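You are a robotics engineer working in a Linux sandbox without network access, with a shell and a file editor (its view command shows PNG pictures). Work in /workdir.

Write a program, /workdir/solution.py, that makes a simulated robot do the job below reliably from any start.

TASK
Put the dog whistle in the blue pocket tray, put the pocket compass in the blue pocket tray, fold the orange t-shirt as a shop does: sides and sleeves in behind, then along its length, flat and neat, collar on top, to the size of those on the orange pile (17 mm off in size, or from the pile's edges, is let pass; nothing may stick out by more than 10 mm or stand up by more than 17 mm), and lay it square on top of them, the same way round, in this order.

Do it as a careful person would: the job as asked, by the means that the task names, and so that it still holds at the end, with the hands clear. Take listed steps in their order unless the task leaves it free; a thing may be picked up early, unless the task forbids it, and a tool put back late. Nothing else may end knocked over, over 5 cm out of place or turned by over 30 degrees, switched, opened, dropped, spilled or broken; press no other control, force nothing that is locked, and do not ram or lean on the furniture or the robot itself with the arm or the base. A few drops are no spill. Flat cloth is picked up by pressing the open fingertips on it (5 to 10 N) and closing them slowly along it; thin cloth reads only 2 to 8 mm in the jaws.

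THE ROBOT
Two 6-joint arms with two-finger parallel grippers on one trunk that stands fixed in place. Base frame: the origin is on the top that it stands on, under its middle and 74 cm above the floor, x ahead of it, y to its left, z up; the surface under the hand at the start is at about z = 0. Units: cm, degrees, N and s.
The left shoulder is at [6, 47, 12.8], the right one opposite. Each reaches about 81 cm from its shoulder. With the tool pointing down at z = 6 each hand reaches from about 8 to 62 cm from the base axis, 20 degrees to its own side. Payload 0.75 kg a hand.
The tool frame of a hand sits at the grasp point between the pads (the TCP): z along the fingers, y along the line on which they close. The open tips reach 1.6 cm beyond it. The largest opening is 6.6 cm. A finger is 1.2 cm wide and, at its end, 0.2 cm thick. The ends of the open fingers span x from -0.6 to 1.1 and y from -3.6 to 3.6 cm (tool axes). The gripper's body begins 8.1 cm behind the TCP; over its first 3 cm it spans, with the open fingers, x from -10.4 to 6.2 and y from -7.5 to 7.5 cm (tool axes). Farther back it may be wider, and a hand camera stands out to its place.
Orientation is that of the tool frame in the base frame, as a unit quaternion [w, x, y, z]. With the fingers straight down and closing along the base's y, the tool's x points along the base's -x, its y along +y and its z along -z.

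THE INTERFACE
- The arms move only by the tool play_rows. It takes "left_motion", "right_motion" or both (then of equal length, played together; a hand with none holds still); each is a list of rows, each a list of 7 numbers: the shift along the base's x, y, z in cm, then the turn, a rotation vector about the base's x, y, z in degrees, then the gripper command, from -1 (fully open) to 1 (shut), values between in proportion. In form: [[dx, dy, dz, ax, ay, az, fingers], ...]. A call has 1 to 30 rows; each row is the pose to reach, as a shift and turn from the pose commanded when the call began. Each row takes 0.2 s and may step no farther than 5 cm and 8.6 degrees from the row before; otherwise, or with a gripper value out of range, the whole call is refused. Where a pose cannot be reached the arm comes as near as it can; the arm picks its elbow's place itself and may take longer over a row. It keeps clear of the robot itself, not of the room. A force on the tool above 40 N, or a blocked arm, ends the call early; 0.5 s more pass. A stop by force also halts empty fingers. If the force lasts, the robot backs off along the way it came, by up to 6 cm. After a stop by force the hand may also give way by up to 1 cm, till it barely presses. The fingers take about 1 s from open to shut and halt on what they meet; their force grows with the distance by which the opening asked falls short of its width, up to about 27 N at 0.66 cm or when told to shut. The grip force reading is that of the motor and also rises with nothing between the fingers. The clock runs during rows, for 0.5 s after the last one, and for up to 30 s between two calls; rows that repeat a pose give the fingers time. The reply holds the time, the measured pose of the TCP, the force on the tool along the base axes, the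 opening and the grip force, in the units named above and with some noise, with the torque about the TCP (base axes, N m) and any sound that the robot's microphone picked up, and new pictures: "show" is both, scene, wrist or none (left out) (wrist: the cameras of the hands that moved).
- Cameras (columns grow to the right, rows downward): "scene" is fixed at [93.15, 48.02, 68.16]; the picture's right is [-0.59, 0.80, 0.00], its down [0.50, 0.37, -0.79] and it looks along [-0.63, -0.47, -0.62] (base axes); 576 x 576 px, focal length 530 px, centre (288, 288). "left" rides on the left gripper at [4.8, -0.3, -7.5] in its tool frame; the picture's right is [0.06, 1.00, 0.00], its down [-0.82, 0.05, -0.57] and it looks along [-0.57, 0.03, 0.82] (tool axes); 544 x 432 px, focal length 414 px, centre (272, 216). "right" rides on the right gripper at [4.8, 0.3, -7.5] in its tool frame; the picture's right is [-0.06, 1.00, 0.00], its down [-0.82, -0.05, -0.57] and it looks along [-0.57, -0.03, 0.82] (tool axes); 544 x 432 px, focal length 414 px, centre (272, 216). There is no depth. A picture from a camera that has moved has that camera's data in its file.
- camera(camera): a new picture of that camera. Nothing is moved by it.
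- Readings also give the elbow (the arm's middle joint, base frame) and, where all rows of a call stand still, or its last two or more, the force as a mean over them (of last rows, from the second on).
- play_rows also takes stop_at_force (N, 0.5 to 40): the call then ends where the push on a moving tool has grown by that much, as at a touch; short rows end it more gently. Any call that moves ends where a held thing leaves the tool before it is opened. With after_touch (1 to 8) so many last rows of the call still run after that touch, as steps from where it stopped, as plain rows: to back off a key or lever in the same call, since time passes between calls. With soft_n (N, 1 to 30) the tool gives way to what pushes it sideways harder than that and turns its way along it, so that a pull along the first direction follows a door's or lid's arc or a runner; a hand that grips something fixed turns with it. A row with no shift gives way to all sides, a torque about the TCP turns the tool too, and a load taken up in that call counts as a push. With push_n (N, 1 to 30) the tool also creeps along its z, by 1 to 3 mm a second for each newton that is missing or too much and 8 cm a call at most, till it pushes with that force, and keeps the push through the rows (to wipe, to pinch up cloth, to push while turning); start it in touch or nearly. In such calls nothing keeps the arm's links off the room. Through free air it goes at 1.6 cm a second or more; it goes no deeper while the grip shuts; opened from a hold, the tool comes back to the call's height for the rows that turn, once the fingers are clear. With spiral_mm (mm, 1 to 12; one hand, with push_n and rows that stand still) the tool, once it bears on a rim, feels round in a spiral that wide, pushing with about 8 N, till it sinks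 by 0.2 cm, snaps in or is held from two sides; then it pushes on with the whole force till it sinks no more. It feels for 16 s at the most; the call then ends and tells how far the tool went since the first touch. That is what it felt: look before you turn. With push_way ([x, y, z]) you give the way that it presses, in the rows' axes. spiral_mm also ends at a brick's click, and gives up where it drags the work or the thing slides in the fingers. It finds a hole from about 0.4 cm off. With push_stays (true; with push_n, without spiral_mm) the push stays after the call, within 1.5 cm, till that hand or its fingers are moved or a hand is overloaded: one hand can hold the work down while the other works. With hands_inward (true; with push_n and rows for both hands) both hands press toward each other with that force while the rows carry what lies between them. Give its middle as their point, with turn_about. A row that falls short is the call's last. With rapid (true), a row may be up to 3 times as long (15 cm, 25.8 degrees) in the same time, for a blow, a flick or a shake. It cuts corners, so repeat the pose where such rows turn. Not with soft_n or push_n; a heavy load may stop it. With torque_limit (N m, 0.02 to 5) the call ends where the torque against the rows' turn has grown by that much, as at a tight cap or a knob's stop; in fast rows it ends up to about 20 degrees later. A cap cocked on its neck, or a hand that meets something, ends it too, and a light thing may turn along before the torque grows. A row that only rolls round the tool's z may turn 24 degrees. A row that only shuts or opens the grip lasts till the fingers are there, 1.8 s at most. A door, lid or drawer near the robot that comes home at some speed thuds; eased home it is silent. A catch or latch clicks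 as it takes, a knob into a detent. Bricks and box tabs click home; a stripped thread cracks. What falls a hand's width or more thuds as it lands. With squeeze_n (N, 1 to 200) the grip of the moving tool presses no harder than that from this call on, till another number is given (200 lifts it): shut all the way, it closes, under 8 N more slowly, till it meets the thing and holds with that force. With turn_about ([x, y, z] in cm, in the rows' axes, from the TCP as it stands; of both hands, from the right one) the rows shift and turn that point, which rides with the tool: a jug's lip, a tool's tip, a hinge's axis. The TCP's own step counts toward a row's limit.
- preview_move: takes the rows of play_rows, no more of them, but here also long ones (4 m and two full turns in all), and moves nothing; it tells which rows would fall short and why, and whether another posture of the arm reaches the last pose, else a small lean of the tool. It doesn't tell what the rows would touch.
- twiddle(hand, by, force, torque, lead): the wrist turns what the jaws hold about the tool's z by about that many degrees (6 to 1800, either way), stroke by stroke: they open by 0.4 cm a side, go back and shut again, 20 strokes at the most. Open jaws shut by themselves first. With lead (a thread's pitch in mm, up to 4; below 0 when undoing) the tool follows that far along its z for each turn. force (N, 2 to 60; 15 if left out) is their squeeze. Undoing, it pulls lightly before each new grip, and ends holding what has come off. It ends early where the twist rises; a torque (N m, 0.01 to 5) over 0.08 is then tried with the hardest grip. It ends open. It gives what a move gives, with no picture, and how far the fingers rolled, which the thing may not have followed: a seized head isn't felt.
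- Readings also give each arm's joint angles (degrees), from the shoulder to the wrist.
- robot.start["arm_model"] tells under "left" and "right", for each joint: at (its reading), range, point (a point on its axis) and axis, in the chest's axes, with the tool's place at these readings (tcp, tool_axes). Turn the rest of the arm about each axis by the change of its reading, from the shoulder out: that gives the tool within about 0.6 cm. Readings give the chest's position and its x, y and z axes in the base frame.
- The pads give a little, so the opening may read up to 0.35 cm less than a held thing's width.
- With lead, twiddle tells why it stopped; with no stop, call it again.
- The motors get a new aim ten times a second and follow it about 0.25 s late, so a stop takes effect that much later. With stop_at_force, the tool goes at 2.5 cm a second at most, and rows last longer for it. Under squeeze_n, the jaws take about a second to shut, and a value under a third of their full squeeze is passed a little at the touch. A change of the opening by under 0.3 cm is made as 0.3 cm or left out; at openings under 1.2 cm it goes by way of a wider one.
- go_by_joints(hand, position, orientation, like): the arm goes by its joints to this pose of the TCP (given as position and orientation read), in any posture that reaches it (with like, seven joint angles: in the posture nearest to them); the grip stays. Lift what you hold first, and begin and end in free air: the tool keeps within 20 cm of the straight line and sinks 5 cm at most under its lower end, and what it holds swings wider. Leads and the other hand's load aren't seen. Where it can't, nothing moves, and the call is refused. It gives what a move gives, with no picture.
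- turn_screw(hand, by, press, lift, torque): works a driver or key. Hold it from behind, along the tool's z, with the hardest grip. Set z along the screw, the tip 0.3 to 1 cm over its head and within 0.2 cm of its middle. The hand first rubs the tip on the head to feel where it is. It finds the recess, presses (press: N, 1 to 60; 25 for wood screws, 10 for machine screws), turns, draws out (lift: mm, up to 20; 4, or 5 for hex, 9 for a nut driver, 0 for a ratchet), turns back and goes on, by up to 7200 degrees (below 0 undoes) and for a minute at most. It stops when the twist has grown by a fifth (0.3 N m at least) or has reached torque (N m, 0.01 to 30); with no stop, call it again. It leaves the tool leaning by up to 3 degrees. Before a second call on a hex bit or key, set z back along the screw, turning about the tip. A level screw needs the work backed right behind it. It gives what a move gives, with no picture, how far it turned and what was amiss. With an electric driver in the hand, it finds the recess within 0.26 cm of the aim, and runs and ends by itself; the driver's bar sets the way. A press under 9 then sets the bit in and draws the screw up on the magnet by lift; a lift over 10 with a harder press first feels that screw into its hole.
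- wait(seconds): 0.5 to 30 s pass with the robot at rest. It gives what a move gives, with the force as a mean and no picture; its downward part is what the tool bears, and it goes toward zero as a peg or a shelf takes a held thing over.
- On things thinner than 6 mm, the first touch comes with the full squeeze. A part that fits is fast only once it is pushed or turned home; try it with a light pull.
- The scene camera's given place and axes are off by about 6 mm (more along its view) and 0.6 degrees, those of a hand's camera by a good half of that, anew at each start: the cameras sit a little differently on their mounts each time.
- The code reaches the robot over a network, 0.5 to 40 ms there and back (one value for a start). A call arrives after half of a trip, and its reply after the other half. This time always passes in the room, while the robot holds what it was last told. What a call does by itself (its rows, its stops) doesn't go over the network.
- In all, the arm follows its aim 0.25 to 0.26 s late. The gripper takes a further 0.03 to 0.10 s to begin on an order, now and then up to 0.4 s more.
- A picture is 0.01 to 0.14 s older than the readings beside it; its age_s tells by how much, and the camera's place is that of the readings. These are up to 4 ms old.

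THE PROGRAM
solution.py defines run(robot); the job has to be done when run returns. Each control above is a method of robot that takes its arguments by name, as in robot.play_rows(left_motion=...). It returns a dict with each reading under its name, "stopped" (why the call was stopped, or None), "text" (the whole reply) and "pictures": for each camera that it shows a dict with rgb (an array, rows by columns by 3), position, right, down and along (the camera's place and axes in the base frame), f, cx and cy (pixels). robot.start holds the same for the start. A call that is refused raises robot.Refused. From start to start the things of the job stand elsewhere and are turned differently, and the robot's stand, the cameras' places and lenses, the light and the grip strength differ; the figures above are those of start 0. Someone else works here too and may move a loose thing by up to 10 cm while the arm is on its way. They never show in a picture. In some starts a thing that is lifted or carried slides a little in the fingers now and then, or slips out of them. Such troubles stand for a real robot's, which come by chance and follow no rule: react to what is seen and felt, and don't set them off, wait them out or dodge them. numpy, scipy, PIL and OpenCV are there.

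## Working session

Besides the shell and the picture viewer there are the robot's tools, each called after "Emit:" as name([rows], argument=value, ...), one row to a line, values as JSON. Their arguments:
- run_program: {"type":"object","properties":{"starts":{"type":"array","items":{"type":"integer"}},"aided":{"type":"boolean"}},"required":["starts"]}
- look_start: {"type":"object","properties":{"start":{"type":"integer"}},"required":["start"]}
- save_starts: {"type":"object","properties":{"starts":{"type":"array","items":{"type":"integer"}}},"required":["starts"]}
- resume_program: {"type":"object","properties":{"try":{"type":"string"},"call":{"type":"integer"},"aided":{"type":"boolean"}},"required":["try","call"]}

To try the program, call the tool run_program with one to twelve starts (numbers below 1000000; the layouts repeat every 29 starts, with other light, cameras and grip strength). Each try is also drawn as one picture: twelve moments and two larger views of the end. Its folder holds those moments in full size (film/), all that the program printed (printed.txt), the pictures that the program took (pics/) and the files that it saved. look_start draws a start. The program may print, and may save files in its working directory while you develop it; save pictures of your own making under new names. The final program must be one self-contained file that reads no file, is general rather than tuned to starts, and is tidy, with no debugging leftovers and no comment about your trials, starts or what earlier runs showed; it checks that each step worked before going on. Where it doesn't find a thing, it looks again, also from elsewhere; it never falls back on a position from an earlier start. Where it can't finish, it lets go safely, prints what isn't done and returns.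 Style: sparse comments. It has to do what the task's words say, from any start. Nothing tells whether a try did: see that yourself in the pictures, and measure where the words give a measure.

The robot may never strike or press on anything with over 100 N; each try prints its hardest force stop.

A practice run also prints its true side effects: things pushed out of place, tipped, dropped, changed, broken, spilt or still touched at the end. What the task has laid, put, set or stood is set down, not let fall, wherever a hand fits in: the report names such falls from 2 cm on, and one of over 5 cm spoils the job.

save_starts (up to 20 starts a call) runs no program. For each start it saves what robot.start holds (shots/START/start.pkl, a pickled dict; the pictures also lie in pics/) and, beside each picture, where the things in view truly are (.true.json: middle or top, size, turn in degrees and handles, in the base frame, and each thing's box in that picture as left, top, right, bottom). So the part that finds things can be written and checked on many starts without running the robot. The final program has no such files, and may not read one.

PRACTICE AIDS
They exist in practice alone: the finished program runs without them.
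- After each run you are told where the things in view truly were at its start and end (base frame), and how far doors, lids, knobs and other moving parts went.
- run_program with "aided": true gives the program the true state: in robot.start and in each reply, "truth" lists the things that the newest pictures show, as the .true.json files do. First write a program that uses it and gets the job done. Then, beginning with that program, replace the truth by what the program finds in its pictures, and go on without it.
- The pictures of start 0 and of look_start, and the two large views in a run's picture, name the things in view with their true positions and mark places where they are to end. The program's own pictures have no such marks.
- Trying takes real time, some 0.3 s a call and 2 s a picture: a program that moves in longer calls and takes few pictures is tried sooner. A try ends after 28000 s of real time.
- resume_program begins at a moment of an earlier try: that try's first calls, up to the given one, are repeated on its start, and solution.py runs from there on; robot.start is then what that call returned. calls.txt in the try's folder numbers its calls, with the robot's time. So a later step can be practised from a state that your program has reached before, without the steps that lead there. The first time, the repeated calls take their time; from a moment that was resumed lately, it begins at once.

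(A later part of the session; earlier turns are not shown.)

```bash
cd /workdir && cat dev/core.py dev/cal.py
```

```text
from dataclasses import dataclass, replace

import cv2
import numpy as np
from scipy import ndimage, optimize
from scipy.spatial import cKDTree
from scipy.spatial.transform import Rotation as Rot

HANDS = ("left", "right")
SHOULDER = {"left": np.array([6.0, 47.0, 12.8]), "right": np.array([6.0, -47.0, 12.8])}
UP = np.array([0.0, 0.0, 1.0])
OPEN = 6.6


def vec(*v):
    return np.array(v, float)


def norm(v):
    return float(np.linalg.norm(v))


def unit(v):
    return np.asarray(v, float) / (norm(v) + 1e-12)


def cross(a, b):
    return vec(a[1] * b[2] - a[2] * b[1], a[2] * b[0] - a[0] * b[2], a[0] * b[1] - a[1] * b[0])


def angle(y, x):
    return float(np.degrees(np.arctan2(y, x)))


def heading(v):
    return angle(v[1], v[0])


def turned(rotvec):
    return cv2.Rodrigues(np.radians(np.asarray(rotvec, float)))[0]


def turn_of(matrix):
    return np.degrees(cv2.Rodrigues(matrix)[0].ravel())


def along(deg):
    return vec(np.cos(np.radians(deg)), np.sin(np.radians(deg)))


def left_of(v):
    return vec(-v[1], v[0])


def wrap(a, period=360.0):
    return (a + period / 2) % period - period / 2


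def at(p, z):
    return vec(p[0], p[1], z)


def bearing(hand, p):
    return heading(np.asarray(p)[:2] - SHOULDER[hand][:2])


@dataclass(frozen=True)
class Pose:
    """Fingers down with the camera facing `yaw`, then the tips leant by the vector `lean` (degrees)."""
    p: np.ndarray
    yaw: float
    lean: np.ndarray
    gap: float

    def axes(self):
        return turned((self.lean[1], -self.lean[0], 0)) @ turned((0, 0, self.yaw)) * (-1, 1, -1)

    def but(self, **changes):
        return replace(self, **changes)

    def to(self, p, z=None):
        return replace(self, p=np.asarray(p, float) if z is None else at(p, z))

    def up(self, dz):
        return self.to(self.p + dz * UP)

    def blend(self, other, t):
        return Pose(*(a + (b - a) * t for a, b in zip((self.p, self.yaw, self.lean, self.gap),
                                                      (other.p, other.yaw, other.lean, other.gap))))


def apart(a, b):
    return max(norm(b.p - a.p), 0.55 * np.hypot(b.yaw - a.yaw, norm(b.lean - a.lean)))


def pose_from(hand, p, axes, gap):
    z = axes[:, 2]
    lean = unit(z[:2]) * angle(norm(z[:2]), -z[2])
    yaw = heading(turned((-lean[1], lean[0], 0)) @ -axes[:, 0])
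    b = bearing(hand, p - 20 * z)
    return Pose(np.asarray(p, float), b + wrap(yaw - b), lean, gap)


def skeleton(hand, p, z):
    """Elbow, wrist, the shoulder's and elbow's axis, the forearm's direction and the wrist's hinge."""
    w = p - 20.0 * z - SHOULDER[hand]
    d, out = norm(w), unit(at(w, 0))
    upper = np.arctan2(w @ out, w[2]) - np.arccos(np.clip((d * d + 36.4) / (61.2 * d), -1, 1))
    elbow = 30.6 * (np.sin(upper) * out + np.cos(upper) * UP)
    fore = unit(w - elbow)
    return elbow, w, vec(-out[1], out[0], 0), fore, unit(cross(fore, z))


def joints(hand, pose):
    """Shoulder-to-wrist distance and the five joint angles after the waist."""
    _, y, z = pose.axes().T
    elbow, w, side, fore, hinge = skeleton(hand, pose.p, z)
    out = cross(side, UP)
    shoulder = angle(elbow @ out, elbow[2]) - 11.2
    return (norm(w), shoulder, angle(fore @ out, fore[2]) - shoulder, angle(cross(side, hinge) @ fore, side @ hinge),
            angle(norm(cross(fore, z)), fore @ z), angle(cross(hinge, y) @ z, hinge @ y))


def posture(hand, pose):
    return vec(bearing(hand, pose.p - 20 * pose.axes()[:, 2]), *joints(hand, pose)[1:])


def bent(hand, p, axes, offsets):
    """Turn the six joints on by `offsets` from the posture that has the tool at p; gives the turn and the new p."""
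    elbow, wrist, side, fore, hinge = skeleton(hand, p, axes[:, 2])
    total, p = np.eye(3), p - SHOULDER[hand]
    for axis, pivot, by in zip((axes[:, 2], hinge, fore, side, side, UP), (wrist, wrist, wrist, elbow, 0, 0), offsets[::-1]):
        step = turned(axis * by)
        total, p = step @ total, pivot + step @ (p - pivot)
    return total, p + SHOULDER[hand]


def strain(hand, pose):
    """Zero or less where the arm takes the pose with some room to spare."""
    d, shoulder, elbow, twist, bend, roll = joints(hand, pose)
    z = pose.axes()[:, 2]
    trunk = max(room - norm((pose.p - back * z)[:2]) for back, room in ((0, 8), (10, 15), (20, 11)))
    return max(4 * (d - 58.5), shoulder - 64, -95 - shoulder, elbow - 160, abs(twist) - 85,
               bend - 116, 12 - bend, abs(roll) - 166, 4 * trunk)


def eased(hand, pose, most=80.0):
    """The pose with the least further lean, outward or inward, that the arm can take."""
    if strain(hand, pose) <= 0:
        return pose
    out = along(bearing(hand, pose.p))
    best = (np.inf, pose)
    for extra in sorted(np.arange(-40, most, 2.0), key=abs):
        tried = pose.but(lean=pose.lean + extra * out)
        s = strain(hand, tried)
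        if s <= 0:
            return tried
        best = min(best, (s, tried), key=lambda b: b[0])
    return best[1]


def facing(hand, p, yaw=None, gap=OPEN, lean=(0.0, 0.0), period=360.0):
    b = bearing(hand, p)
    return eased(hand, Pose(np.asarray(p, float), b if yaw is None else b + wrap(yaw - b, period), vec(*lean), gap))


LENS = vec(4.8, 0, -7.5)
SIGHT = unit(vec(-0.53, 0, 0.85))


def view_pose(hand, target, distance, near, slants=(0, 10, 20, 30)):
    """A pose from which the hand's camera looks at target, as steeply and as close to `near` as can be."""
    best = (np.inf, None)
    b = bearing(hand, target)
    for slant in slants:
        for side in (0,) if slant == 0 else (-40, 0, 40):
            ray = at(np.sin(np.radians(slant)) * along(b + side), -np.cos(np.radians(slant)))
            base = turned(unit(cross(SIGHT, ray)) * angle(norm(cross(SIGHT, ray)), SIGHT @ ray))
            for spin in range(0, 360, 15):
                axes = turned(spin * ray) @ base
                pose = pose_from(hand, at(target, 0) - distance * ray - axes @ LENS, axes, OPEN)
                cost = 20 * max(0, strain(hand, pose)) + slant + 0.05 * abs(pose.yaw - near.yaw) + 0.2 * abs(joints(hand, pose)[3])
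                best = min(best, (cost, pose), key=lambda c: c[0])
    return best[1]


def tool_reading(reply, hand):
    w, x, y, z = reply[hand + "_orientation"]
    return vec(*reply[hand + "_position"]), Rot.from_quat([x, y, z, w]).as_matrix()


CELL = 0.25
CORNER = vec(-10, -75)
GRID = CORNER + CELL * np.stack(np.mgrid[:320, :600], -1)


def blur(image, sigma):
    return cv2.GaussianBlur(np.asarray(image, np.float32), (0, 0), sigma)


def disc(radius):
    return cv2.getStructuringElement(cv2.MORPH_ELLIPSE, (2 * radius + 1,) * 2)


def grown(mask, by):
    return (cv2.dilate if by > 0 else cv2.erode)(mask.astype(np.uint8), disc(abs(by))) > 0


@dataclass(frozen=True)
class Camera:
    p: np.ndarray
    axes: np.ndarray
    f: float
    centre: np.ndarray

    def pixel(self, points, z=None):
        if z is not None:
            points = np.concatenate([points, np.full(np.shape(points)[:-1] + (1,), z)], -1)
        q = (points - self.p) @ self.axes
        return self.centre + self.f * q[..., :2] / np.maximum(q[..., 2:], 1e-3)

    def ground(self, pixels, z=0.0):
        ray = (np.asarray(pixels) - self.centre) / self.f @ self.axes[:, :2].T + self.axes[:, 2]
        return self.p[:2] + ray[..., :2] * (z - self.p[2]) / np.minimum(ray[..., 2:], -1e-3)

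    def plan(self, image, z=0.0):
        """The image laid on the table's grid, as if all in it were at height z."""
        u = np.clip(self.pixel(GRID, z), -9, 9999).astype(np.float32)
        return cv2.remap(np.asarray(image, np.float32), u[..., 0], u[..., 1], cv2.INTER_LINEAR)


class Shot:
    def __init__(self, name, reply):
        pic = reply["pictures"][name]
        self.name, self.rgb = name, np.asarray(pic["rgb"])
        self.given = Camera(vec(*pic["position"]), np.array([pic["right"], pic["down"], pic["along"]], float).T,
                            pic["f"], vec(pic["cx"], pic["cy"]) - 0.5)
        self.cam = self.given
        self.tool = tool_reading(reply, name) if name in HANDS else None
        light = np.log(blur(self.rgb, 1.2) + 4)
        self.grey = light.mean(-1)
        self.tint = light[..., ::2] - light[..., 1:2]
        spot = self.given.ground(np.stack(np.mgrid[:self.rgb.shape[0], :self.rgb.shape[1]][::-1], -1))
        likely = (np.abs(spot - (25, 0)) < (25, 50)).all(-1) & (np.abs(self.tint).max(-1) < 0.3) & (self.grey > 4.1)
        if likely.sum() > 500:
            self.tint -= np.median(self.tint[likely], 0)
        self.grey -= np.median(self.grey[likely]) if likely.sum() > 500 else 5.0

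    def bare(self):
        smooth = np.hypot(*np.gradient(blur(self.grey, 1.5))) < 0.012
        return grown((np.linalg.norm(self.tint, axis=-1) < 0.06) & (np.abs(self.grey) < 0.35) & smooth, -3)

    def orange(self):
        red, blue = np.moveaxis(self.tint, -1, 0)
        sure = grown(grown((red > 0.5) & (blue < -0.35) & (red > -0.38 * blue) & (self.grey > -1.8), -1), 1)
        return sure | (grown(sure, 3) & (red - blue > 0.62) & (blue < -0.15))

    def printed(self):
        red, blue = np.moveaxis(self.tint, -1, 0)
        return grown(grown((red < 0.4) & (blue < -0.25) & (self.grey < -0.65) & (self.grey > -1.9), -1), 1)

    def cloth(self):
        orange = self.orange()
        return ndimage.binary_fill_holes(ndimage.binary_propagation(orange, mask=orange | grown(self.printed(), 1) & grown(orange, 14)))

    def blue(self):
        return grown(grown((self.tint[..., 1] - self.tint[..., 0] > 0.55) & (self.tint[..., 1] > 0.2), -2), 2)

    def brass(self):
        return (self.tint[..., 1] < -0.4) & (self.tint[..., 0] < -0.36 * self.tint[..., 1])

    def dark(self):
        return (self.grey < -0.45) & (self.tint[..., 1] > -0.25) & ~grown(self.orange() | self.blue(), 2)

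    def hidden(self):
        """Fingers and arms: whatever is dark and runs out of the picture, and the picture's rim."""
        rim = np.pad(np.zeros(np.subtract(self.grey.shape, 2), bool), 1, constant_values=True)
        parts = ndimage.label((self.dark() & (self.grey < -0.7)) | rim)[0]
        return grown(parts == parts[0, 0], 4)


class Calibration:
    """Joint offsets and camera mounts, found by making the table's grain agree between pictures."""
    SLOT = {"scene": slice(0, 6), "left": slice(6, 18), "right": slice(18, 30)}
    SPREAD = vec(*[0.5] * 6, *[1, 0.5, 0.5, 3, 1.5, 2.5, 0.22, 0.22, 0.22, 0.25, 0.25, 0.25] * 2)

    def __init__(self):
        self.errors = np.zeros(30)
        self.doubt = np.diag(self.SPREAD ** 2)

    def offsets(self, hand):
        return self.errors[self.SLOT[hand]][:6]

    def camera(self, shot, errors=None):
        e, cam = (self.errors if errors is None else errors)[self.SLOT[shot.name]], shot.given
        if shot.tool is None:
            return replace(cam, p=cam.p + e[:3], axes=turned(e[3:]) @ cam.axes)
        p, axes = shot.tool
        turn, tip = bent(shot.name, p, axes, e[:6])
        return replace(cam, p=tip + turn @ (cam.p - p + axes @ e[6:9]), axes=turn @ turned(axes @ e[9:]) @ cam.axes)

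    def grain(self, shot):
        cam = self.camera(shot)
        mask = (cam.plan(shot.bare()) > 0.99).astype(np.float32)
        grey = cam.plan(blur(shot.grey, max(0.3, 0.4 * CELL * cam.f / cam.p[2]))) * mask
        fine, coarse = (blur(grey, s / CELL) / (blur(mask, s / CELL) + 1e-6) for s in (0.35, 1.5))
        mask = grown(mask, -3).astype(np.float32)
        band = (fine - coarse) * mask
        spread = np.sqrt(blur(band ** 2, 3 / CELL) / (blur(mask, 3 / CELL) + 1e-6))
        return np.clip(band / (spread + 5e-4), -2.5, 2.5), mask

    @staticmethod
    def matches(first, second, half, reach):
        (a, mask_a), (b, mask_b) = first, second
        shared = cv2.blur(mask_a * mask_b, (2 * half + 1,) * 2)
        edge, found = half + reach, []
        for i, j in edge + (half + 4) * np.argwhere(shared[edge:-edge:half + 4, edge:-edge:half + 4] > 0.65):
            near, far = np.s_[i - half:i + half + 1, j - half:j + half + 1], np.s_[i - edge:i + edge + 1, j - edge:j + edge + 1]
            both, power_a, power_b = (cv2.matchTemplate(big, small, cv2.TM_CCORR) for big, small in (
                (b[far], a[near]), (mask_b[far], a[near] ** 2), (b[far] ** 2, mask_a[near])))
            score = both / np.sqrt(np.maximum(power_a * power_b, (1.2 * half) ** 4))
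            p, q = np.unravel_index(score.argmax(), score.shape)
            if score[p, q] > 0.5 and 0 < min(p, q) and max(p, q) < 2 * reach:
                peak = [0.5 * (s[0] - s[2]) / (s[0] - 2 * s[1] + s[2]) for s in (score[p - 1:p + 2, q], score[p, q - 1:q + 2])]
                found.append((GRID[i, j], GRID[i, j] + CELL * (vec(p, q) - reach + peak)))
        return np.array(found)

    def fit(self, shots):
        for half, reach, scales in ((22, 24, (4, 2, 1)), (20, 14, (1, 0.5)), (16, 6, (0.4, 0.2)), (16, 3, (0.2, 0.15))):
            cams, grains = [self.camera(s) for s in shots], [self.grain(s) for s in shots]
            pairs = [(i, j, self.matches(grains[i], grains[j], half, reach)) for i in range(len(shots)) for j in range(i)]
            pairs = [(i, j, cams[i].pixel(m[:, 0], 0), cams[j].pixel(m[:, 1], 0)) for i, j, m in pairs if len(m)]
            if not pairs:
                return

            def misfit(errors):
                now = [self.camera(s, errors) for s in shots]
                return np.vstack([now[i].ground(u) - now[j].ground(v) for i, j, u, v in pairs])

            for scale in np.repeat(scales, 2):
                off = misfit(self.errors)
                weight = np.repeat(1 / (1.5 * scale * (1 + (off ** 2).sum(1) / (2 * scale) ** 2)), 2)
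                slope = np.stack([(misfit(self.errors + d) - off).ravel() * weight for d in 1e-3 * np.eye(30)], 1) * 1e3
                self.doubt = np.linalg.inv(slope.T @ slope + np.diag(self.SPREAD ** -2))
                self.errors = self.errors - self.doubt @ (slope.T @ (off.ravel() * weight) + self.errors / self.SPREAD ** 2)

    def tip_doubt(self, hand):
        pose = facing(hand, vec(32, 0.2 * SHOULDER[hand][1], 1))
        slope = np.stack([bent(hand, pose.p, pose.axes(), d)[1] - pose.p for d in np.eye(6)], 1)
        return np.sqrt(np.trace(slope @ self.doubt[self.SLOT[hand], self.SLOT[hand]][:6, :6] @ slope.T))
```

```bash
cd /workdir && cat dev/arms.py dev/see.py dev/things.py
```

```text
class Unfinished(Exception):
    pass


class Arms:
    """Takes true poses and makes up for joint offsets, friction and sag."""
    FRICTION = vec(0.2, 0.8, 0.45, 0, 0, 0)
    SAG = vec(0, 1.5, 0, 0, 0, 0)

    def __init__(self, robot):
        self.robot, self.last, self.settled = robot, robot.start, True
        self.cal = Calibration()
        self.way = {h: np.zeros(6) for h in HANDS}
        self.trim = {h: np.zeros(3) for h in HANDS}
        self.aim = {h: self.read(h, min(OPEN, self.gap(h))) for h in HANDS}
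        self.sent = {h: self.order(h, self.aim[h]) for h in HANDS}

    def gap(self, hand):
        return self.last[hand + "_grip_width"]

    def read(self, hand, gap=0.0):
        p, axes = tool_reading(self.last, hand)
        turn, p = bent(hand, p, axes, self.cal.offsets(hand))
        return pose_from(hand, p, turn @ axes, gap)

    def order(self, hand, pose):
        axes = pose.axes()
        turn, p = bent(hand, pose.p, axes, self.FRICTION * self.way[hand] - self.SAG - self.cal.offsets(hand))
        return p + self.trim[hand], turn @ axes

    def calibrate(self, shots):
        before = {h: self.read(h) for h in HANDS}
        self.cal.fit(shots)
        for h, old in before.items():
            new = self.read(h, self.aim[h].gap)
            self.aim[h] = new.to(new.p + self.aim[h].p - old.p)
        for shot in shots:
            shot.cam = self.cal.camera(shot)

    def path(self, legs, pace):
        hands = [h for h in HANDS if any(h in leg for leg in legs)]
        now, rows = {h: self.aim[h] for h in hands}, []
        for leg in legs:
            goal = {h: leg.get(h, now[h]) for h in hands}
            n = max(leg.get("rows", 1), *(int(np.ceil(apart(now[h], goal[h]) / leg.get("pace", pace))) for h in hands))
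            between = [{h: now[h].blend(goal[h], i / n) for h in hands} for i in range(1, n)]
            rows += [{h: eased(h, q) if strain(h, q) > 2 else q for h, q in row.items()} for row in between] + [goal]
            now = goal
        return rows

    def orders(self, poses, most):
        """Commands for the poses, with more put in wherever a step would be too long."""
        was, sent, rows = dict(self.aim), dict(self.sent), []
        for row in poses:
            for h, q in row.items():
                self.way[h] = np.clip(self.way[h] + posture(h, q) - posture(h, was[h]), -1, 1)
            new = {h: self.order(h, q) for h, q in row.items()}
            steps = {h: (new[h][0] - sent[h][0], turn_of(new[h][1] @ sent[h][1].T)) for h in row}
            n = 1 + int(max(max(norm(shift) / 4.95, norm(turn) / 8.5) for shift, turn in steps.values()) / most)
            rows += [{h: (sent[h][0] + shift * i / n, turned(turn * i / n) @ sent[h][1], row[h].gap)
                      for h, (shift, turn) in steps.items()} for i in range(1, n + 1)]
            was, sent = row, new
        return rows

    def play(self, rows, options):
        motions = {h + "_motion": [[*map(float, p - self.sent[h][0]), *map(float, turn_of(axes @ self.sent[h][1].T)),
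                                    float(np.clip(1 - 2 * gap / OPEN, -1, 1))] for p, axes, gap in (row[h] for row in rows)]
                   for h in rows[0]}
        self.last, self.settled = self.robot.play_rows(**motions, **options), False
        self.sent.update({h: order[:2] for h, order in rows[-1].items()})
        return not (self.last["stopped"] or "out of reach" in self.last["text"])

    def move(self, *legs, pace=4.0, **options):
        """Each leg maps hands to poses and may set its own "pace" (cm a row) or least number of "rows"."""
        poses = self.path(legs, pace)
        rapid = max(leg.get("pace", pace) for leg in legs) > 5
        rows = self.orders(poses, 3 if rapid else 1)
        if rapid:
            options["rapid"] = True
        done = all(self.play(rows[i:i + 30], options) for i in range(0, len(rows), 30))
        for h, pose in poses[-1].items():
            now = self.read(h, pose.gap)
            self.aim[h] = pose if done else now
            if "push_n" in options:
                self.aim[h] = self.aim[h].to(now.p)
                p, axes = self.order(h, self.aim[h])
                self.sent[h] = p + 0.6 * axes[:, 2], axes
            elif not done:
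                self.sent[h] = self.order(h, now)
            elif pose.p[2] > 4.5:
                self.trim[h] += np.clip(0.4 * (pose.p - now.p), -0.5, 0.5)
        return done

    def settle(self, hands, within=0.3, axes=(1, 1, 1)):
        for _ in range(3):
            off = {h: (self.aim[h].p - self.read(h).p) * axes for h in hands}
            if max(map(norm, off.values())) < within:
                return
            for h in hands:
                self.trim[h] += np.clip(off[h], -1.2, 1.2)
            self.play(self.orders([{h: self.aim[h] for h in hands}], 1), {})

    def go(self, *legs, **options):
        return self.move(*legs, pace=9.0, **options)

    def look(self, name):
        if not self.settled:
            self.last, self.settled = self.robot.wait(seconds=0.5), True
        shot = Shot(name, {**self.last, **self.robot.camera(camera=name)})
        shot.cam = self.cal.camera(shot)
        return shot


def pieces(mask, least=1):
    labels, count = ndimage.label(mask)
    sizes = np.bincount(labels.ravel(), minlength=count + 1)
    return [labels == i for i in np.argsort(-sizes) if i and sizes[i] >= least]


def filled(mask):
    hull = np.zeros(mask.shape, np.uint8)
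    cv2.fillConvexPoly(hull, cv2.convexHull(cv2.findNonZero(mask.astype(np.uint8))), 1)
    return hull > 0


def footprint(shot, mask, height):
    """The table cells under an upright thing of this height with this silhouette."""
    return (shot.cam.plan(mask, 0.1 * height) > 0.5) & (shot.cam.plan(mask, 0.9 * height) > 0.5)


@dataclass(frozen=True)
class Box:
    centre: np.ndarray
    axis: np.ndarray
    size: np.ndarray

    def local(self, points):
        return (points - self.centre) @ np.array([self.axis, left_of(self.axis)]).T

    def point(self, ahead, aside):
        return self.centre + ahead * self.axis + aside * left_of(self.axis)

    def outside(self, points):
        return (np.abs(self.local(points)) - self.size / 2).max(-1)


def box_round(points):
    centre, size, turn = cv2.minAreaRect(np.float32(points))
    return Box(vec(*centre), along(turn + 90 * (size[1] > size[0])), vec(max(size), min(size)))


def sightings(shot, kind):
    """Footprints of all that is wholly in view and looks like a thing of this kind."""
    if kind == "whistle":
        mask, height, areas = shot.dark() & (np.abs(shot.tint).max(-1) < 0.3), 1.8, (2.5, 13)
    elif kind == "compass":
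        mask, height, areas = grown(grown(shot.brass() | ((shot.grey > 0.2) & grown(shot.brass(), 12)), 2), -2), 1.8, (11, 27)
    else:
        mask, height, areas = grown(grown(shot.blue(), 4), -4), 2.8, (110, 210)
    hidden, cloth, found = shot.hidden(), grown(shot.orange(), 4), []
    for piece in pieces(mask, 25)[:12]:
        if (piece & hidden).any() or (kind != "tray" and (piece & cloth).sum() > 0.2 * piece.sum()):
            continue
        cells = footprint(shot, piece if kind == "whistle" else filled(piece), height)
        if areas[0] < cells.sum() * CELL ** 2 < areas[1] and box_round(GRID[cells]).size[0] < 2.2 * areas[1] ** 0.5:
            found.append(cells)
    return found


def middle(cells):
    return GRID[cells].mean(0)


def agreed(shots, kind, table):
    """The sighting that most others agree with."""
    found = [c for s in shots for c in sightings(s, kind) if table.holds(middle(c))]
    if not found:
        return None
    spots = np.array([middle(c) for c in found])
    return found[int(np.argmax([np.exp(-np.linalg.norm(spots - p, axis=1) / 2).sum() for p in spots]))]


class Table:
    def __init__(self, shots):
        bare = sum(s.cam.plan(grown(s.bare(), 3)) for s in shots)
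        other = sum(s.cam.plan(~(grown(s.bare(), 6) | s.hidden() | s.orange() | s.blue())) for s in shots)
        score = np.cumsum((bare - other)[:, np.abs(GRID[0, :, 1]) < 45].sum(1))
        self.edge = GRID[int(score.argmax()), 0, 0]

    def holds(self, p):
        return -6 < p[0] < self.edge and abs(p[1]) < 70 and norm(p) > 7


def orange_cells(shots, z):
    seen = sum(s.cam.plan(~s.hidden(), z) for s in shots)
    return sum(s.cam.plan(s.orange(), z) for s in shots) > 0.6 * np.maximum(seen, 1)


PARKED = {"left": vec(24, 42, 32), "right": vec(24, -40, 32)}


def other(hand):
    return HANDS[hand == "left"]


def parked(*hands):
    return {h: facing(h, PARKED[h]) for h in hands}


def raised(arms, hands, z):
    return {h: eased(h, arms.aim[h].to(arms.aim[h].p, max(z, arms.aim[h].p[2]))) for h in hands}


def survey(arms, hand, target, distance=60):
    arms.go(raised(arms, [hand], 16), {hand: view_pose(hand, target, distance, arms.aim[hand])})
    return arms.look(hand)


def first_look(arms):
    """Pictures from many postures, for the calibration and for finding the things."""
    shots = [Shot(name, arms.robot.start) for name in arms.robot.start["pictures"]]
    rng = np.random.default_rng(0)
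    stations = [((22, 17, 20), 70), ((42, 17, 22), -100), ((30, 16, 24), -10)]
    for attempt in range(3):
        for (x, y, z), roll in stations:
            spots = {h: vec(x, y * side, z) for h, side in zip(HANDS, (1, -1))}
            arms.go({h: facing(h, p, bearing(h, p) + roll * np.sign(p[1])) for h, p in spots.items()})
            shots += [arms.look(h) for h in HANDS]
        if attempt == 0:
            arms.go({h: view_pose(h, vec(30, 30 * side), 58, arms.aim[h]) for h, side in zip(HANDS, (1, -1))})
            shots += [arms.look(name) for name in (*HANDS, "scene")]
            for h in HANDS:
                shots.append(survey(arms, h, vec(34, 0), 56))
                arms.go(parked(h))
        arms.calibrate(shots)
        if max(arms.cal.tip_doubt(h) for h in HANDS) < 0.35:
            break
        stations = [(rng.uniform((18, 15, 18), (42, 20, 30)), rng.uniform(-100, 100)) for _ in range(3)]
    return shots


def search(arms, kind, table):
    for spot in ((36, -8), (36, -34), (44, -20), (24, 10), (44, 12)):
        cells = agreed([survey(arms, "right", vec(*spot), 52)], kind, table)
        if cells is not None:
            return cells
    raise Unfinished(f"the {kind} is not to be seen")


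def close_look(arms, kind, guess, table):
    """Looks at the thing from near by, and searches for it if it has gone."""
    back, height = (13, 30) if kind == "tray" else (3, 13)
    for _ in range(3):
        if guess is None:
            guess = middle(search(arms, kind, table))
        over = at(guess - back * along(bearing("right", guess)), height)
        arms.go(raised(arms, ["right"], 13), {"right": facing("right", over)})
        shot = arms.look("right")
        found = [c for c in sightings(shot, kind) if table.holds(middle(c))]
        if found:
            return shot, min(found, key=lambda c: norm(middle(c) - guess))
        guess = None
    raise Unfinished(f"the {kind} is not to be seen from near by")


def square_lean(hand, p, yaw, gap):
    """The pose with the least lean that keeps both fingertips at one height."""
    poses = [Pose(p, yaw, lean * along(yaw), gap) for lean in sorted(range(-28, 49, 2), key=abs)]
    return min(poses, key=lambda q: max(0, strain(hand, q)))


def grasp_for(shot, cells):
    depth = blur(ndimage.distance_transform_edt(cells), 1)
    centre = GRID[depth > depth.max() - 0.5].mean(0)
    own = GRID[cells] - centre
    busy = shot.cam.plan((shot.dark() | shot.brass() | shot.blue()) & ~shot.hidden(), 1.0) > 0.5
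    others = GRID[busy & ~grown(cells, 5)] - centre
    best = (np.inf, None)
    for roll in range(-90, 91, 10):
        yaw = bearing("right", centre) + roll
        across = left_of(along(yaw))
        span = (own @ across)[np.abs(own @ along(yaw)) < 1.1]
        gap = min(OPEN, np.ptp(span) + 2.4)
        pose = square_lean("right", at(centre, 1.9), yaw, gap)
        crowd = ((np.abs(others @ along(yaw)) < 1.6) & (np.abs(others @ across) < gap / 2 + 1.2)).sum()
        cost = np.ptp(span) + 0.1 * crowd + max(0, strain("right", pose)) + 0.03 * norm(pose.lean) + 0.003 * abs(roll)
        best = min(best, (cost, pose), key=lambda b: b[0])
    return best[1]


def pick_up(arms, kind, guess, table):
    shot, cells = close_look(arms, kind, guess, table)
    pose = grasp_for(shot, cells)
    arms.go({"right": pose.up(6)}, {"right": pose.up(2.6), "pace": 3})
    arms.settle(["right"], 0.25, (1, 1, 0))
    arms.move({"right": pose, "rows": 2})
    arms.settle(["right"], 0.3)
    shut = pose.but(gap=0)
    arms.move({"right": shut}, {"right": shut.up(10)})
    return pose, GRID[cells]


def put_in_tray(arms, grasp, outline, tray, end):
    """Sets the held thing down at one end of the tray; false if it was lost on the way."""
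    best = (np.inf, None)
    width = arms.gap("right")
    for turn in range(-170, 171, 10):
        spin = turned((0, 0, turn))[:2, :2]
        lean = spin @ grasp.lean * min(1, 24 / (norm(grasp.lean) + 1e-6))
        fingers = np.outer((-1, 1), left_of(along(grasp.yaw))) * (width / 2 + 1.5)
        body = np.vstack([outline - grasp.p[:2], fingers]) @ spin.T
        local = tray.local(body + tray.centre)
        low, high = local.min(0), local.max(0)
        spot = tray.point(*(vec(end * tray.size[0] * 0.22, 0) - (low + high) / 2))
        pose = Pose(at(spot, grasp.p[2] + 0.5), grasp.yaw + turn, lean, 0)
        cost = (high - low)[0] + 2 * max(0, (high - low)[1] - tray.size[1] + 2) + max(0, strain("right", pose))
        best = min(best, (cost + 0.02 * abs(wrap(pose.yaw - bearing("right", spot))), pose), key=lambda b: b[0])
    pose = best[1]
    arms.go({"right": pose.up(9)}, {"right": pose.up(3.5), "pace": 3})
    if arms.gap("right") < 0.25:
        return False
    arms.settle(["right"], 0.3, (1, 1, 0))
    arms.move({"right": pose, "rows": 3})
    arms.settle(["right"], 0.4)
    loose = pose.but(gap=min(OPEN, arms.gap("right") + 1.2))
    arms.move({"right": loose, "rows": 2}, {"right": loose.up(9)})
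    return True


def in_tray(shot, kind, tray):
    inside = tray.outside(shot.cam.ground(np.stack(np.mgrid[:shot.grey.shape[0], :shot.grey.shape[1]][::-1], -1), 1.5)) < 0
    plain = np.abs(shot.tint).max(-1) < 0.25
    looks = (plain & (shot.grey < -0.45) if kind == "whistle" else shot.brass() | (plain & (shot.grey > -0.1)))
    cells = shot.cam.plan(grown(looks & inside, -1), 1.5) > 0.5
    return cells.sum() * CELL ** 2 > (1.2 if kind == "whistle" else 7)


def stow(arms, shots, table):
    found = {kind: agreed(shots, kind, table) for kind in ("whistle", "compass", "tray")}
    places = {kind: None if cells is None else middle(cells) for kind, cells in found.items()}

    def see_tray():
        shot, cells = close_look(arms, "tray", places["tray"], table)
        places["tray"] = middle(cells)
        return shot, box_round(GRID[cells])

    for kind, end in (("whistle", -1), ("compass", 1)):
        for _ in range(5):
            tray = see_tray()[1]
            tray = replace(tray, axis=tray.axis * np.sign(tray.axis @ found.setdefault("axis", tray.axis)))
            grasp, outline = pick_up(arms, kind, places[kind], table)
            places[kind] = grasp.p[:2]
            if arms.gap("right") > 0.25:
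                put_in_tray(arms, grasp, outline, tray, end)
            shot, tray = see_tray()
            if in_tray(shot, kind, tray):
                break
        else:
            raise Unfinished(f"the {kind} is not in the tray")
    return tray
```

```bash
cd /workdir && cat dev/shirt.py dev/cloth.py dev/dev.py dev/e8.py; cat /tmp/t7.py; cat tools/lib.py tools/build.sh
```

```text
# Half the flat shirt as (across, down from the collar's tips), from the neck round to the middle of the hem.
HALF = np.array([(0, 1.3), (3, 1.0), (5.4, 0), (14, 4.9), (25.2, 12.5), (19.5, 20.4), (16, 19.1), (15.75, 43), (0, 43)])
CUFF, HEM = HALF[4], HALF[7]


def resampled(polygon, step=0.5):
    """Evenly spaced points on a closed line, with their outward normals and the corner each lies past."""
    ring = np.vstack([polygon, polygon[:1]])
    run = np.r_[0, np.cumsum(np.linalg.norm(np.diff(ring, axis=0), axis=1))]
    at_run = np.arange(0, run[-1], step)
    points = np.stack([np.interp(at_run, run, ring[:, k]) for k in range(2)], 1)
    way = np.roll(points, -2, 0) - np.roll(points, 2, 0)
    way *= np.sign(cv2.contourArea(np.float32(points), True)) / (np.linalg.norm(way, axis=1, keepdims=True) + 1e-9)
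    return points, way[:, ::-1] * (1, -1), np.searchsorted(run, at_run, "right") - 1


PATTERN, PATTERN_NORMALS, _ = resampled(np.vstack([HALF, HALF[-2:0:-1] * (-1, 1)]))


class Sheet:
    """The loose shirt as it lies: its cells, and the points and normals of its outline where that is in view."""

    def __init__(self, shots, pile, z=0.4):
        points, normals, ink = [np.zeros((0, 2))], [np.zeros((0, 2))], [0]
        votes = seen = 0
        for shot in shots:
            cloth, hidden = shot.cloth(), shot.hidden()
            votes, seen = votes + shot.cam.plan(cloth & ~hidden, z), seen + shot.cam.plan(~hidden, z)
            printed = shot.cam.plan(shot.printed() & grown(cloth, -4) & ~hidden, z) > 0.5
            ink.append((printed & (pile.outside(GRID) > 5)).sum() * CELL ** 2)
            for ring in cv2.findContours(cloth.astype(np.uint8), cv2.RETR_EXTERNAL, cv2.CHAIN_APPROX_NONE)[0]:
                if len(ring) > 40:
                    ring = ring[:, 0]
                    p, n, source = resampled(shot.cam.ground(ndimage.gaussian_filter1d(ring.astype(float), 1.5, 0, mode="wrap"), z))
                    keep = ~grown(hidden, 3)[ring[source, 1], ring[source, 0]] & (pile.outside(p) > 3.5) & (np.abs(p - (30, 0)) < 70).all(1)
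                    points.append(p[keep])
                    normals.append(n[keep])
        self.points, self.normals, self.ink = np.vstack(points), np.vstack(normals), max(ink)
        found = pieces((votes > 0.55 * np.maximum(seen, 1)) & (pile.outside(GRID) > 3.5), 300)
        self.cells = sum(found, np.zeros(GRID.shape[:2], bool))
        self.cut = (grown(self.cells, 3) & (seen < 0.5)).sum() * CELL / 3
        self.area = self.cells.sum() * CELL ** 2

    def tip(self, near, outward, within=4.0):
        """The outermost point near a spot, and the way from it into the cloth."""
        cloth = GRID[self.cells]
        distance = np.linalg.norm(cloth - near, axis=1)
        close = cloth[distance < max(within, distance.min() + 1)]
        tip = close[close @ outward > (close @ outward).max() - 0.3].mean(0)
        return tip, unit(cloth[np.linalg.norm(cloth - tip, axis=1) < 4].mean(0) - tip)

    def sharpest_end(self):
        ring = max(cv2.findContours(self.cells.T.astype(np.uint8), cv2.RETR_EXTERNAL, cv2.CHAIN_APPROX_NONE)[0], key=len)
        points, normals, _ = resampled(CORNER + CELL * ndimage.gaussian_filter1d(ring[:, 0].astype(float), 2, 0, mode="wrap"))
        chord = np.roll(points, 10, 0) - np.roll(points, -10, 0)
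        bulge = points - (np.roll(points, 10, 0) + np.roll(points, -10, 0)) / 2
        convex = (bulge * normals).sum(1) > 0
        k = int(np.argmin(np.where(convex, np.linalg.norm(chord, axis=1), 99)))
        return points[k], -unit(bulge[k])


@dataclass(frozen=True)
class Lie:
    """Where the flat pattern lies: the middle between the collar's tips, and the heading down the shirt."""
    top: np.ndarray
    turn: float

    def axes(self):
        return np.array([along(self.turn - 90), along(self.turn)])

    def place(self, uv):
        return self.top + np.asarray(uv) @ self.axes()

    def local(self, points):
        return (points - self.top) @ self.axes().T

    def paired(self, sheet, within, pattern=(PATTERN, PATTERN_NORMALS)):
        tree = cKDTree(np.c_[self.local(sheet.points), 1.5 * within * sheet.normals @ self.axes().T])
        distance, index = tree.query(np.c_[pattern[0], 1.5 * within * pattern[1]])
        return distance < within + 0.2, index

    def refined(self, sheet, pattern=(PATTERN, PATTERN_NORMALS)):
        lie = self
        for within in (2.5, 2.0, 1.5, 1.0, 1.0, 0.7):
            hit, index = lie.paired(sheet, within, pattern)
            arm, normal = pattern[0][hit] @ lie.axes(), pattern[1][hit] @ lie.axes()
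            slope = np.c_[normal, np.radians(arm[:, 0] * normal[:, 1] - arm[:, 1] * normal[:, 0])]
            off = ((sheet.points[index[hit]] - lie.top - arm) * normal).sum(1)
            step = np.linalg.solve(slope.T @ slope + 0.5 * np.eye(3), slope.T @ off)
            lie = Lie(lie.top + step[:2], lie.turn + step[2])
        return lie


def best_lie(sheet):
    """The place of the flat pattern that explains most of the outline."""
    guesses = []
    for turn in range(0, 360, 5):
        axes = Lie(vec(0, 0), turn).axes()
        i, j = np.nonzero(sheet.normals[::2] @ (PATTERN_NORMALS[::2] @ axes).T > 0.96)
        votes = blur(np.histogram2d(*(sheet.points[::2][i] - PATTERN[::2][j] @ axes).T, 160, [(-50, 110), (-60, 100)])[0], 0.8)
        guesses.append((votes.max(), turn, np.unravel_index(votes.argmax(), votes.shape) + vec(-49.5, -59.5)))
    lies = [Lie(top, turn).refined(sheet) for _, turn, top in sorted(guesses, key=lambda g: -g[0])[:14]]
    return max(lies, key=lambda lie: lie.paired(sheet, 0.9)[0].sum())


def matched(lie, sheet, near, radius, within=1.0):
    """The share of the pattern's outline round a point of it that is found in the pictures."""
    return lie.paired(sheet, within)[0][np.linalg.norm(PATTERN - near, axis=1) < radius].mean()


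def find_pile(shots, table):
    """The pile's outline, its axis pointing from the collars to the fold, and its height."""
    views = [s for s in shots if s.cam.p[2] > 35 and s.name != "scene"]
    boxes = [(box_round(GRID[p]), p) for p in pieces(orange_cells(views, 3.0), 3000)]
    boxes = [(p.sum() * CELL ** 2 / b.size.prod(), b) for b, p in boxes if table.holds(b.centre)]
    if not boxes or max(b[0] for b in boxes) < 0.8:
        raise Unfinished("the pile of folded shirts is not to be seen")
    return max(boxes, key=lambda b: b[0])[1]


TIPS = 1.6
PINCH_GAP = 3.6


def pinch_pose(hand, tip, inward, inset=1.0, gap=PINCH_GAP, then=0.0):
    """Fingers closing along `inward` at the cloth's edge; the hand can also turn on by `then` degrees."""
    spot, best = tip + inset * inward, (np.inf, None)
    for skew in range(-60, 61, 10):
        for flip in (90, 270):
            b = bearing(hand, spot)
            yaw = b + wrap(heading(inward) + flip + skew - b)
            pose = square_lean(hand, at(spot, TIPS), yaw, gap)
            cost = (max(0, strain(hand, pose)) + (skew / 25) ** 2 + 0.03 * norm(pose.lean)
                    + 0.01 * abs(yaw - b) + 0.2 * max(0, abs(yaw + then - b) - 140))
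            best = min(best, (cost, pose.to(spot, TIPS * np.cos(np.radians(norm(pose.lean))) + 0.01 * norm(pose.lean))), key=lambda c: c[0])
    return best[1]


def pinch(arms, poses, floor=0.0):
    """Presses the open fingertips on the cloth and closes them; true if every hand then holds some."""
    poses = {h: q.up(floor) for h, q in poses.items()}
    arms.go(raised(arms, poses, 12), {h: q.up(9) for h, q in poses.items()}, {**{h: q.up(2.2) for h, q in poses.items()}, "pace": 3.5})
    arms.settle(poses, 0.35, (1, 1, 0))
    arms.move({h: q.up(0.1) for h, q in poses.items()}, {**poses, "rows": 3}, {h: q.but(gap=0) for h, q in poses.items()}, push_n=6)
    return holding(arms, poses)


def holding(arms, hands):
    return all(arms.gap(h) > 0.05 for h in hands)


def let_go(arms, ways):
    """Opens each hand while it strokes on along its way, and lifts it."""
    def leg(on, up, gap):
        return {h: eased(h, arms.aim[h].but(p=arms.aim[h].p + at(on * way, up), gap=gap)) for h, way in ways.items()}
    return [leg(1.0, 0, 2.2), {**leg(3.0, 0.6, 2.6), "rows": 2}, leg(3.0, 9, 3.0)]


def sweep(ends, way, depth, travel):
    """Legs that take cloth hanging `depth` deep down to the end poses, so that it trails flat behind."""
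    lead = {h: (q.p[:2] - np.mean([e.p[:2] for e in ends.values()], 0)) @ way for h, q in ends.items()}
    legs = []
    for on, height in ((0, 1), (0.17, 0.93), (0.36, 0.81), (0.6, 0.61), (0.8, 0.4), (0.93, 0.19), (1, 0)):
        legs.append({h: eased(h, q.to(q.p[:2] - way * ((1 - on) * travel + height * lead[h]),
                                      q.p[2] + height * (depth + lead[h] - q.p[2]))) for h, q in ends.items()})
    return legs


def lay(arms, ends, way, depth, travel):
    """Hangs up what the hands hold and lays it down trailing; false if a hand lost it."""
    while travel > 0.7 * depth and max(strain(h, q) for leg in sweep(ends, way, depth, travel) for h, q in leg.items()) > 0:
        travel -= 1
    legs = sweep(ends, way, depth, travel)
    lift = {h: eased(h, arms.aim[h].blend(q, 0.25).to(arms.aim[h].blend(q, 0.25).p, 0.55 * q.p[2])) for h, q in legs[0].items()}
    arms.move(lift, legs[0], pace=4.6)
    held = holding(arms, ends)
    log('travel', travel)
    arms.move(*legs[1:], pace=4.4)
    return held


def look_over(arms, pile, centre, hands=("left",)):
    shots = []
    for h in hands:
        arms.go(raised(arms, HANDS, 12), {other(h): facing(other(h), PARKED[other(h)]), h: view_pose(h, centre, 64, arms.aim[h])})
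        shots.append(arms.look(h))
    return Sheet(shots, pile)


def shake_out(arms, pile, sheet, end):
    """Trails the shirt from one end, takes the far tip as well and lays it down stretched between the two."""
    if not pinch(arms, {"left": pinch_pose("left", *end, inset=1.2, gap=4.2)}):
        return False
    lay(arms, {"left": facing("left", vec(34, 52, 4), arms.aim["left"].yaw, 0)}, vec(0, 1), 56, 56)
    tag('bundle')
    bundle = Sheet([survey(arms, "right", vec(34, 14), 56)], pile)
    true_shirt(arms)
    held = arms.aim["left"].p[:2]
    cloth = GRID[bundle.cells]
    far = cloth[np.argmax(np.linalg.norm(cloth - held, axis=1))]
    tip, inward = bundle.tip(far, unit(far - held))
    span = min(48, norm(tip - held) - 1.5)
    log('tip', tip, inward, span)
    if not pinch(arms, {"right": pinch_pose("right", tip, inward, inset=1.2, gap=4.2)}):
        log('MISSED')
    ends = {h: facing(h, vec(21, y, 2.6), arms.aim[h].yaw, 0) for h, y in zip(HANDS, (span - 7, -7))}
    lay(arms, ends, vec(-1, 0), 33, 38)
    arms.move(*let_go(arms, {"left": vec(0, 1), "right": vec(0, -1)}))
    return True


def side_grips(sheet, lie, side):
    """Tips and inward ways of the cuff's top corner and of the hem's corner on one side."""
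    across, down = lie.axes() * [[side], [1]]
    cuff, into_cuff = sheet.tip(lie.place(CUFF * (side, 1)), unit(across - 0.17 * down), 3)
    hem, into_hem = sheet.tip(lie.place(HEM * (side, 1)), unit(across + down), 4)
    return (cuff, into_cuff), (hem, into_hem)


def lay_by_side(arms, sheet, lie, side, tilt):
    grips = dict(zip(HANDS, side_grips(sheet, lie, side)))
    turn = wrap(-90 - lie.turn)
    poses = {h: pinch_pose(h, *grips[h], then=turn) for h in HANDS}
    pinch(arms, poses)
    inner = {h: tip + 2.8 * inward for h, (tip, inward) in grips.items()}
    span = min(30.5, norm(inner["left"] - inner["right"]))
    line = along(108 - tilt)
    log('span', span, 'turn', turn)
    spots = {"right": vec(15.5, -4), "left": vec(15.5, -4) + span * line}
    into = {"left": heading(vec(1, -0.17)) - tilt, "right": 45 - tilt}
    ends = {}
    for h in HANDS:
        yaw = poses[h].yaw + turn
        ends[h] = facing(h, at(spots[h], 2.6), yaw + wrap(into[h] + 90 - yaw, 180), 0)
    lay(arms, ends, vec(-1, 0), 47, 52)
    arms.move(*let_go(arms, {h: -along(into[h]) for h in HANDS}))


import os, time, pickle, re, traceback
LOG = open("log.txt", "w") if os.path.exists("printed.txt") else None
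START = int(re.findall(r"start(\d+)", os.getcwd())[-1]) if "start" in os.getcwd() else -1
T0 = time.time()


def log(*a):
    print(*a, file=LOG, flush=True)


np.set_printoptions(precision=1, suppress=True)
_move, _settle, _look = Arms.move, Arms.settle, Arms.look
NSHOT = [0]
TAG = [""]


def tag(t):
    TAG[0] = t
    log("==", t)


def state(A, hands, what):
    L = A.last
    log(f" t={L['clock']} r={time.time()-T0:.0f} {what} " + " | ".join(
        f"{h[0]} p={A.read(h).p} e={A.read(h).p - A.aim[h].p} tr={A.trim[h]} F={vec(*L[h + '_force']).round()} w={A.gap(h)}" for h in hands))
    if L["stopped"]: log("   STOP", L["stopped"][:200])
    for l in L["text"].split("\n"):
        if "out of reach" in l or "sound" in l: log("   ", l[:220])


def move(self, *legs, **options):
    ok = _move(self, *legs, **options)
    state(self, [h for h in HANDS if any(h in l for l in legs)], "push" if "push_n" in options else "move")
    return ok


def settle(self, hands, *a, **k):
    t = self.last["clock"]
    _settle(self, hands, *a, **k)
    if self.last["clock"] != t: state(self, hands, "settle")


class Spy:
    def __init__(self, robot):
        self._r = robot

    def __getattr__(self, k):
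        return getattr(self._r, k)

    def camera(self, camera):
        self.reply = self._r.camera(camera=camera)
        return self.reply


def look(self, name):
    shot = _look(self, name)
    r = {**self.last, **self.robot.reply}
    self.truth = r.get("truth")
    pickle.dump(dict(cam=name, state={k: v for k, v in r.items() if k not in ("pictures", "arm_model", "truth")}, pic=r["pictures"][name],
                     truth=self.truth, tag=TAG[0], errors=self.cal.errors), open(f"shot{NSHOT[0]:03d}.pkl", "wb"))
    pickle.dump({k: getattr(self, k) for k in ("way", "trim", "sent")} | dict(errors=self.cal.errors, aim={h: vars(q) for h, q in self.aim.items()}), open(f"arms{NSHOT[0]:03d}.pkl", "wb"))
    log(f"   shot {NSHOT[0]} {name} {TAG[0]} t={r['clock']}")
    NSHOT[0] += 1
    return shot


Arms.move, Arms.settle, Arms.look = move, settle, look


def true_shirt(A, cam="scene"):
    A.look(cam)
    t = [t for t in A.truth if t["name"] == "orange t-shirt"][0]
    log("   shirt", {k: t[k] for k in ("own_corners", "neck", "lies_open", "top_z")})
    return np.array(t["own_corners"]), np.array(t["neck"]), np.array(t["centre"])


def truth(A, name):
    return [t for t in A.robot.start.get("truth", []) if t["name"] == name]


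def run(robot):
    try:
        trial(robot)
    except Exception:
        log(traceback.format_exc())
        print("EXC", traceback.format_exc().splitlines()[-1][:100])


def report(sheet):
    lie = best_lie(sheet)
    m = {s: [round(matched(lie, sheet, p * (s, 1), 8), 2) for p in (CUFF, HEM)] for s in (1, -1)}
    log('sheet area', sheet.area, 'cut', round(sheet.cut), 'ink', sheet.ink, 'lie', lie.top, round(lie.turn), 'match', lie.paired(sheet, 0.9)[0].mean().round(2), m)
    return lie, m


def trial(robot):
    A = Arms(Spy(robot))
    tag('cal')
    shots = first_look(A)
    log('errors', A.cal.errors, np.round([A.cal.tip_doubt(h) for h in HANDS], 2))
    table = Table(shots)
    pile = find_pile(shots, table)
    log('edge', table.edge, 'pile', pile)
    tag('stow')
    try:
        stow(A, shots, table)
    except Unfinished as e:
        log('UNFINISHED', e)
    tag('heap')
    sheet = look_over(A, pile, middle(Sheet([s for s in shots if s.cam.p[2] > 35], pile).cells))
    oc, neck, c = true_shirt(A)
    end = sheet.sharpest_end()
    log('end', end, oc[2])
    if norm(end[0] - oc[2, :2]) > 4:
        log('WRONG END')
        end = sheet.tip(oc[2, :2], unit(oc[2, :2] - c[:2]), 3)
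    shake_out(A, pile, sheet, end)
    for k in range(2):
        tag('laid')
        sheet = look_over(A, pile, vec(33, 16))
        true_shirt(A)
        lie, m = report(sheet)
        side = max(m, key=lambda s: lie.place(CUFF * (s, 1))[0])
        lay_by_side(A, sheet, lie, side, (0, 9, 18)[START % 3])
    tag('laid')
    report(look_over(A, pile, vec(31, 16)))
    true_shirt(A)
exec(open('/workdir/tools/lib.py').read())
S=load(dirs('008')[0]);E=S[-1]['errors'];sh=[shot_of(s,E) for s in S]
table=Table(sh[:11]);pile=find_pile(sh[:11],table);print(pile)
h=Sheet([sh[-1]],pile);print(h.area,h.cut,h.ink,h.sharpest_end())
ims=[];P=Plan(sh[-1]);P.dots(h.points);P.dots([h.sharpest_end()[0]],(0,255,0),3);ims.append(P.im)
for K,i in(('1',6),('28',6),('28',11),('18',11),('4',11)):
    s=load(dirs('006',K)[0])[i];t=shot_of(s,np.zeros(30));t0=time.time();h=Sheet([t],Box(vec(0,-90),vec(1,0),vec(1,1)));lie=best_lie(h)
    print(K,time.time()-t0,h.area,h.cut,h.ink,lie,lie.paired(h,.9)[0].mean())
    P=Plan(t);P.dots(h.points);P.dots(lie.place(PATTERN),(0,255,0));ims.append(P.im)
contact(ims,'/workdir/view/a.png',3)
"""exec this to get all pieces plus helpers for saved shots"""
import sys,glob,pickle,re,os,time
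sys.path.insert(0,'/workdir/tools')
for _n in 'core cal arms see things shirt cloth fold'.split():
    if os.path.exists(f'/workdir/dev/{_n}.py'): exec(open(f'/workdir/dev/{_n}.py').read())
from shots import load,dirs
from sheet import sheet as contact
np.set_printoptions(precision=1,suppress=True,linewidth=170)
log=print
def shot_of(s,errors=None):
    t=Shot(s['cam'],{**s['state'],'pictures':{s['cam']:s['pic']}});C=Calibration();C.errors=s['errors'] if errors is None else errors
    t.cam=C.camera(t);t.tag=s['tag'];t.truth=s['truth'];return t
def true_pile(s):
    T=[t for t in s['truth'] if t['name'].startswith('folded')]
    return Box(vec(*T[0]['centre'][:2]),along(T[0]['yaw']-90),vec(22.9,18.9)) if T else Box(vec(0,-90),vec(1,0),vec(1,1))
class Plan:
    def __init__(s,shot,x=(0,64),y=(-16,48),px=6,z=.4):
        s.x,s.y,s.px=x,y,px
        G=np.stack(np.meshgrid(np.arange(x[1],x[0],-1/px),np.arange(y[1],y[0],-1/px),indexing='ij'),-1)
        u=np.clip(shot.cam.pixel(G,z),-9,9999).astype(np.float32);s.im=cv2.remap(shot.rgb,u[...,0],u[...,1],cv2.INTER_CUBIC)
    def uv(s,p): return int(round((s.y[1]-p[1])*s.px)),int(round((s.x[1]-p[0])*s.px))
    def dots(s,P,c=(0,0,255),r=0):
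        for p in P: cv2.circle(s.im,s.uv(p),r,c,-1)
    def line(s,P,c=(0,0,255)): cv2.polylines(s.im,[np.array([s.uv(p) for p in P])],True,c)
    def text(s,t,p,c=(0,0,255)): cv2.putText(s.im,t,tuple(np.add(s.uv(p),(-7,4))),0,.4,c)
    def marks(s,truth):
        for t in truth or []:
            if t['name']=='orange t-shirt' and 'own_corners' in t:
                for n,p in zip(('H0','H1','S2','S3','N'),t['own_corners']+[t['neck']]): s.text(n,p)
#!/bin/bash
cd /workdir; cat $(for f in "$@"; do echo dev/$f.py; done) > solution.py; python3 -c "import ast;ast.parse(open('solution.py').read())"; date
```

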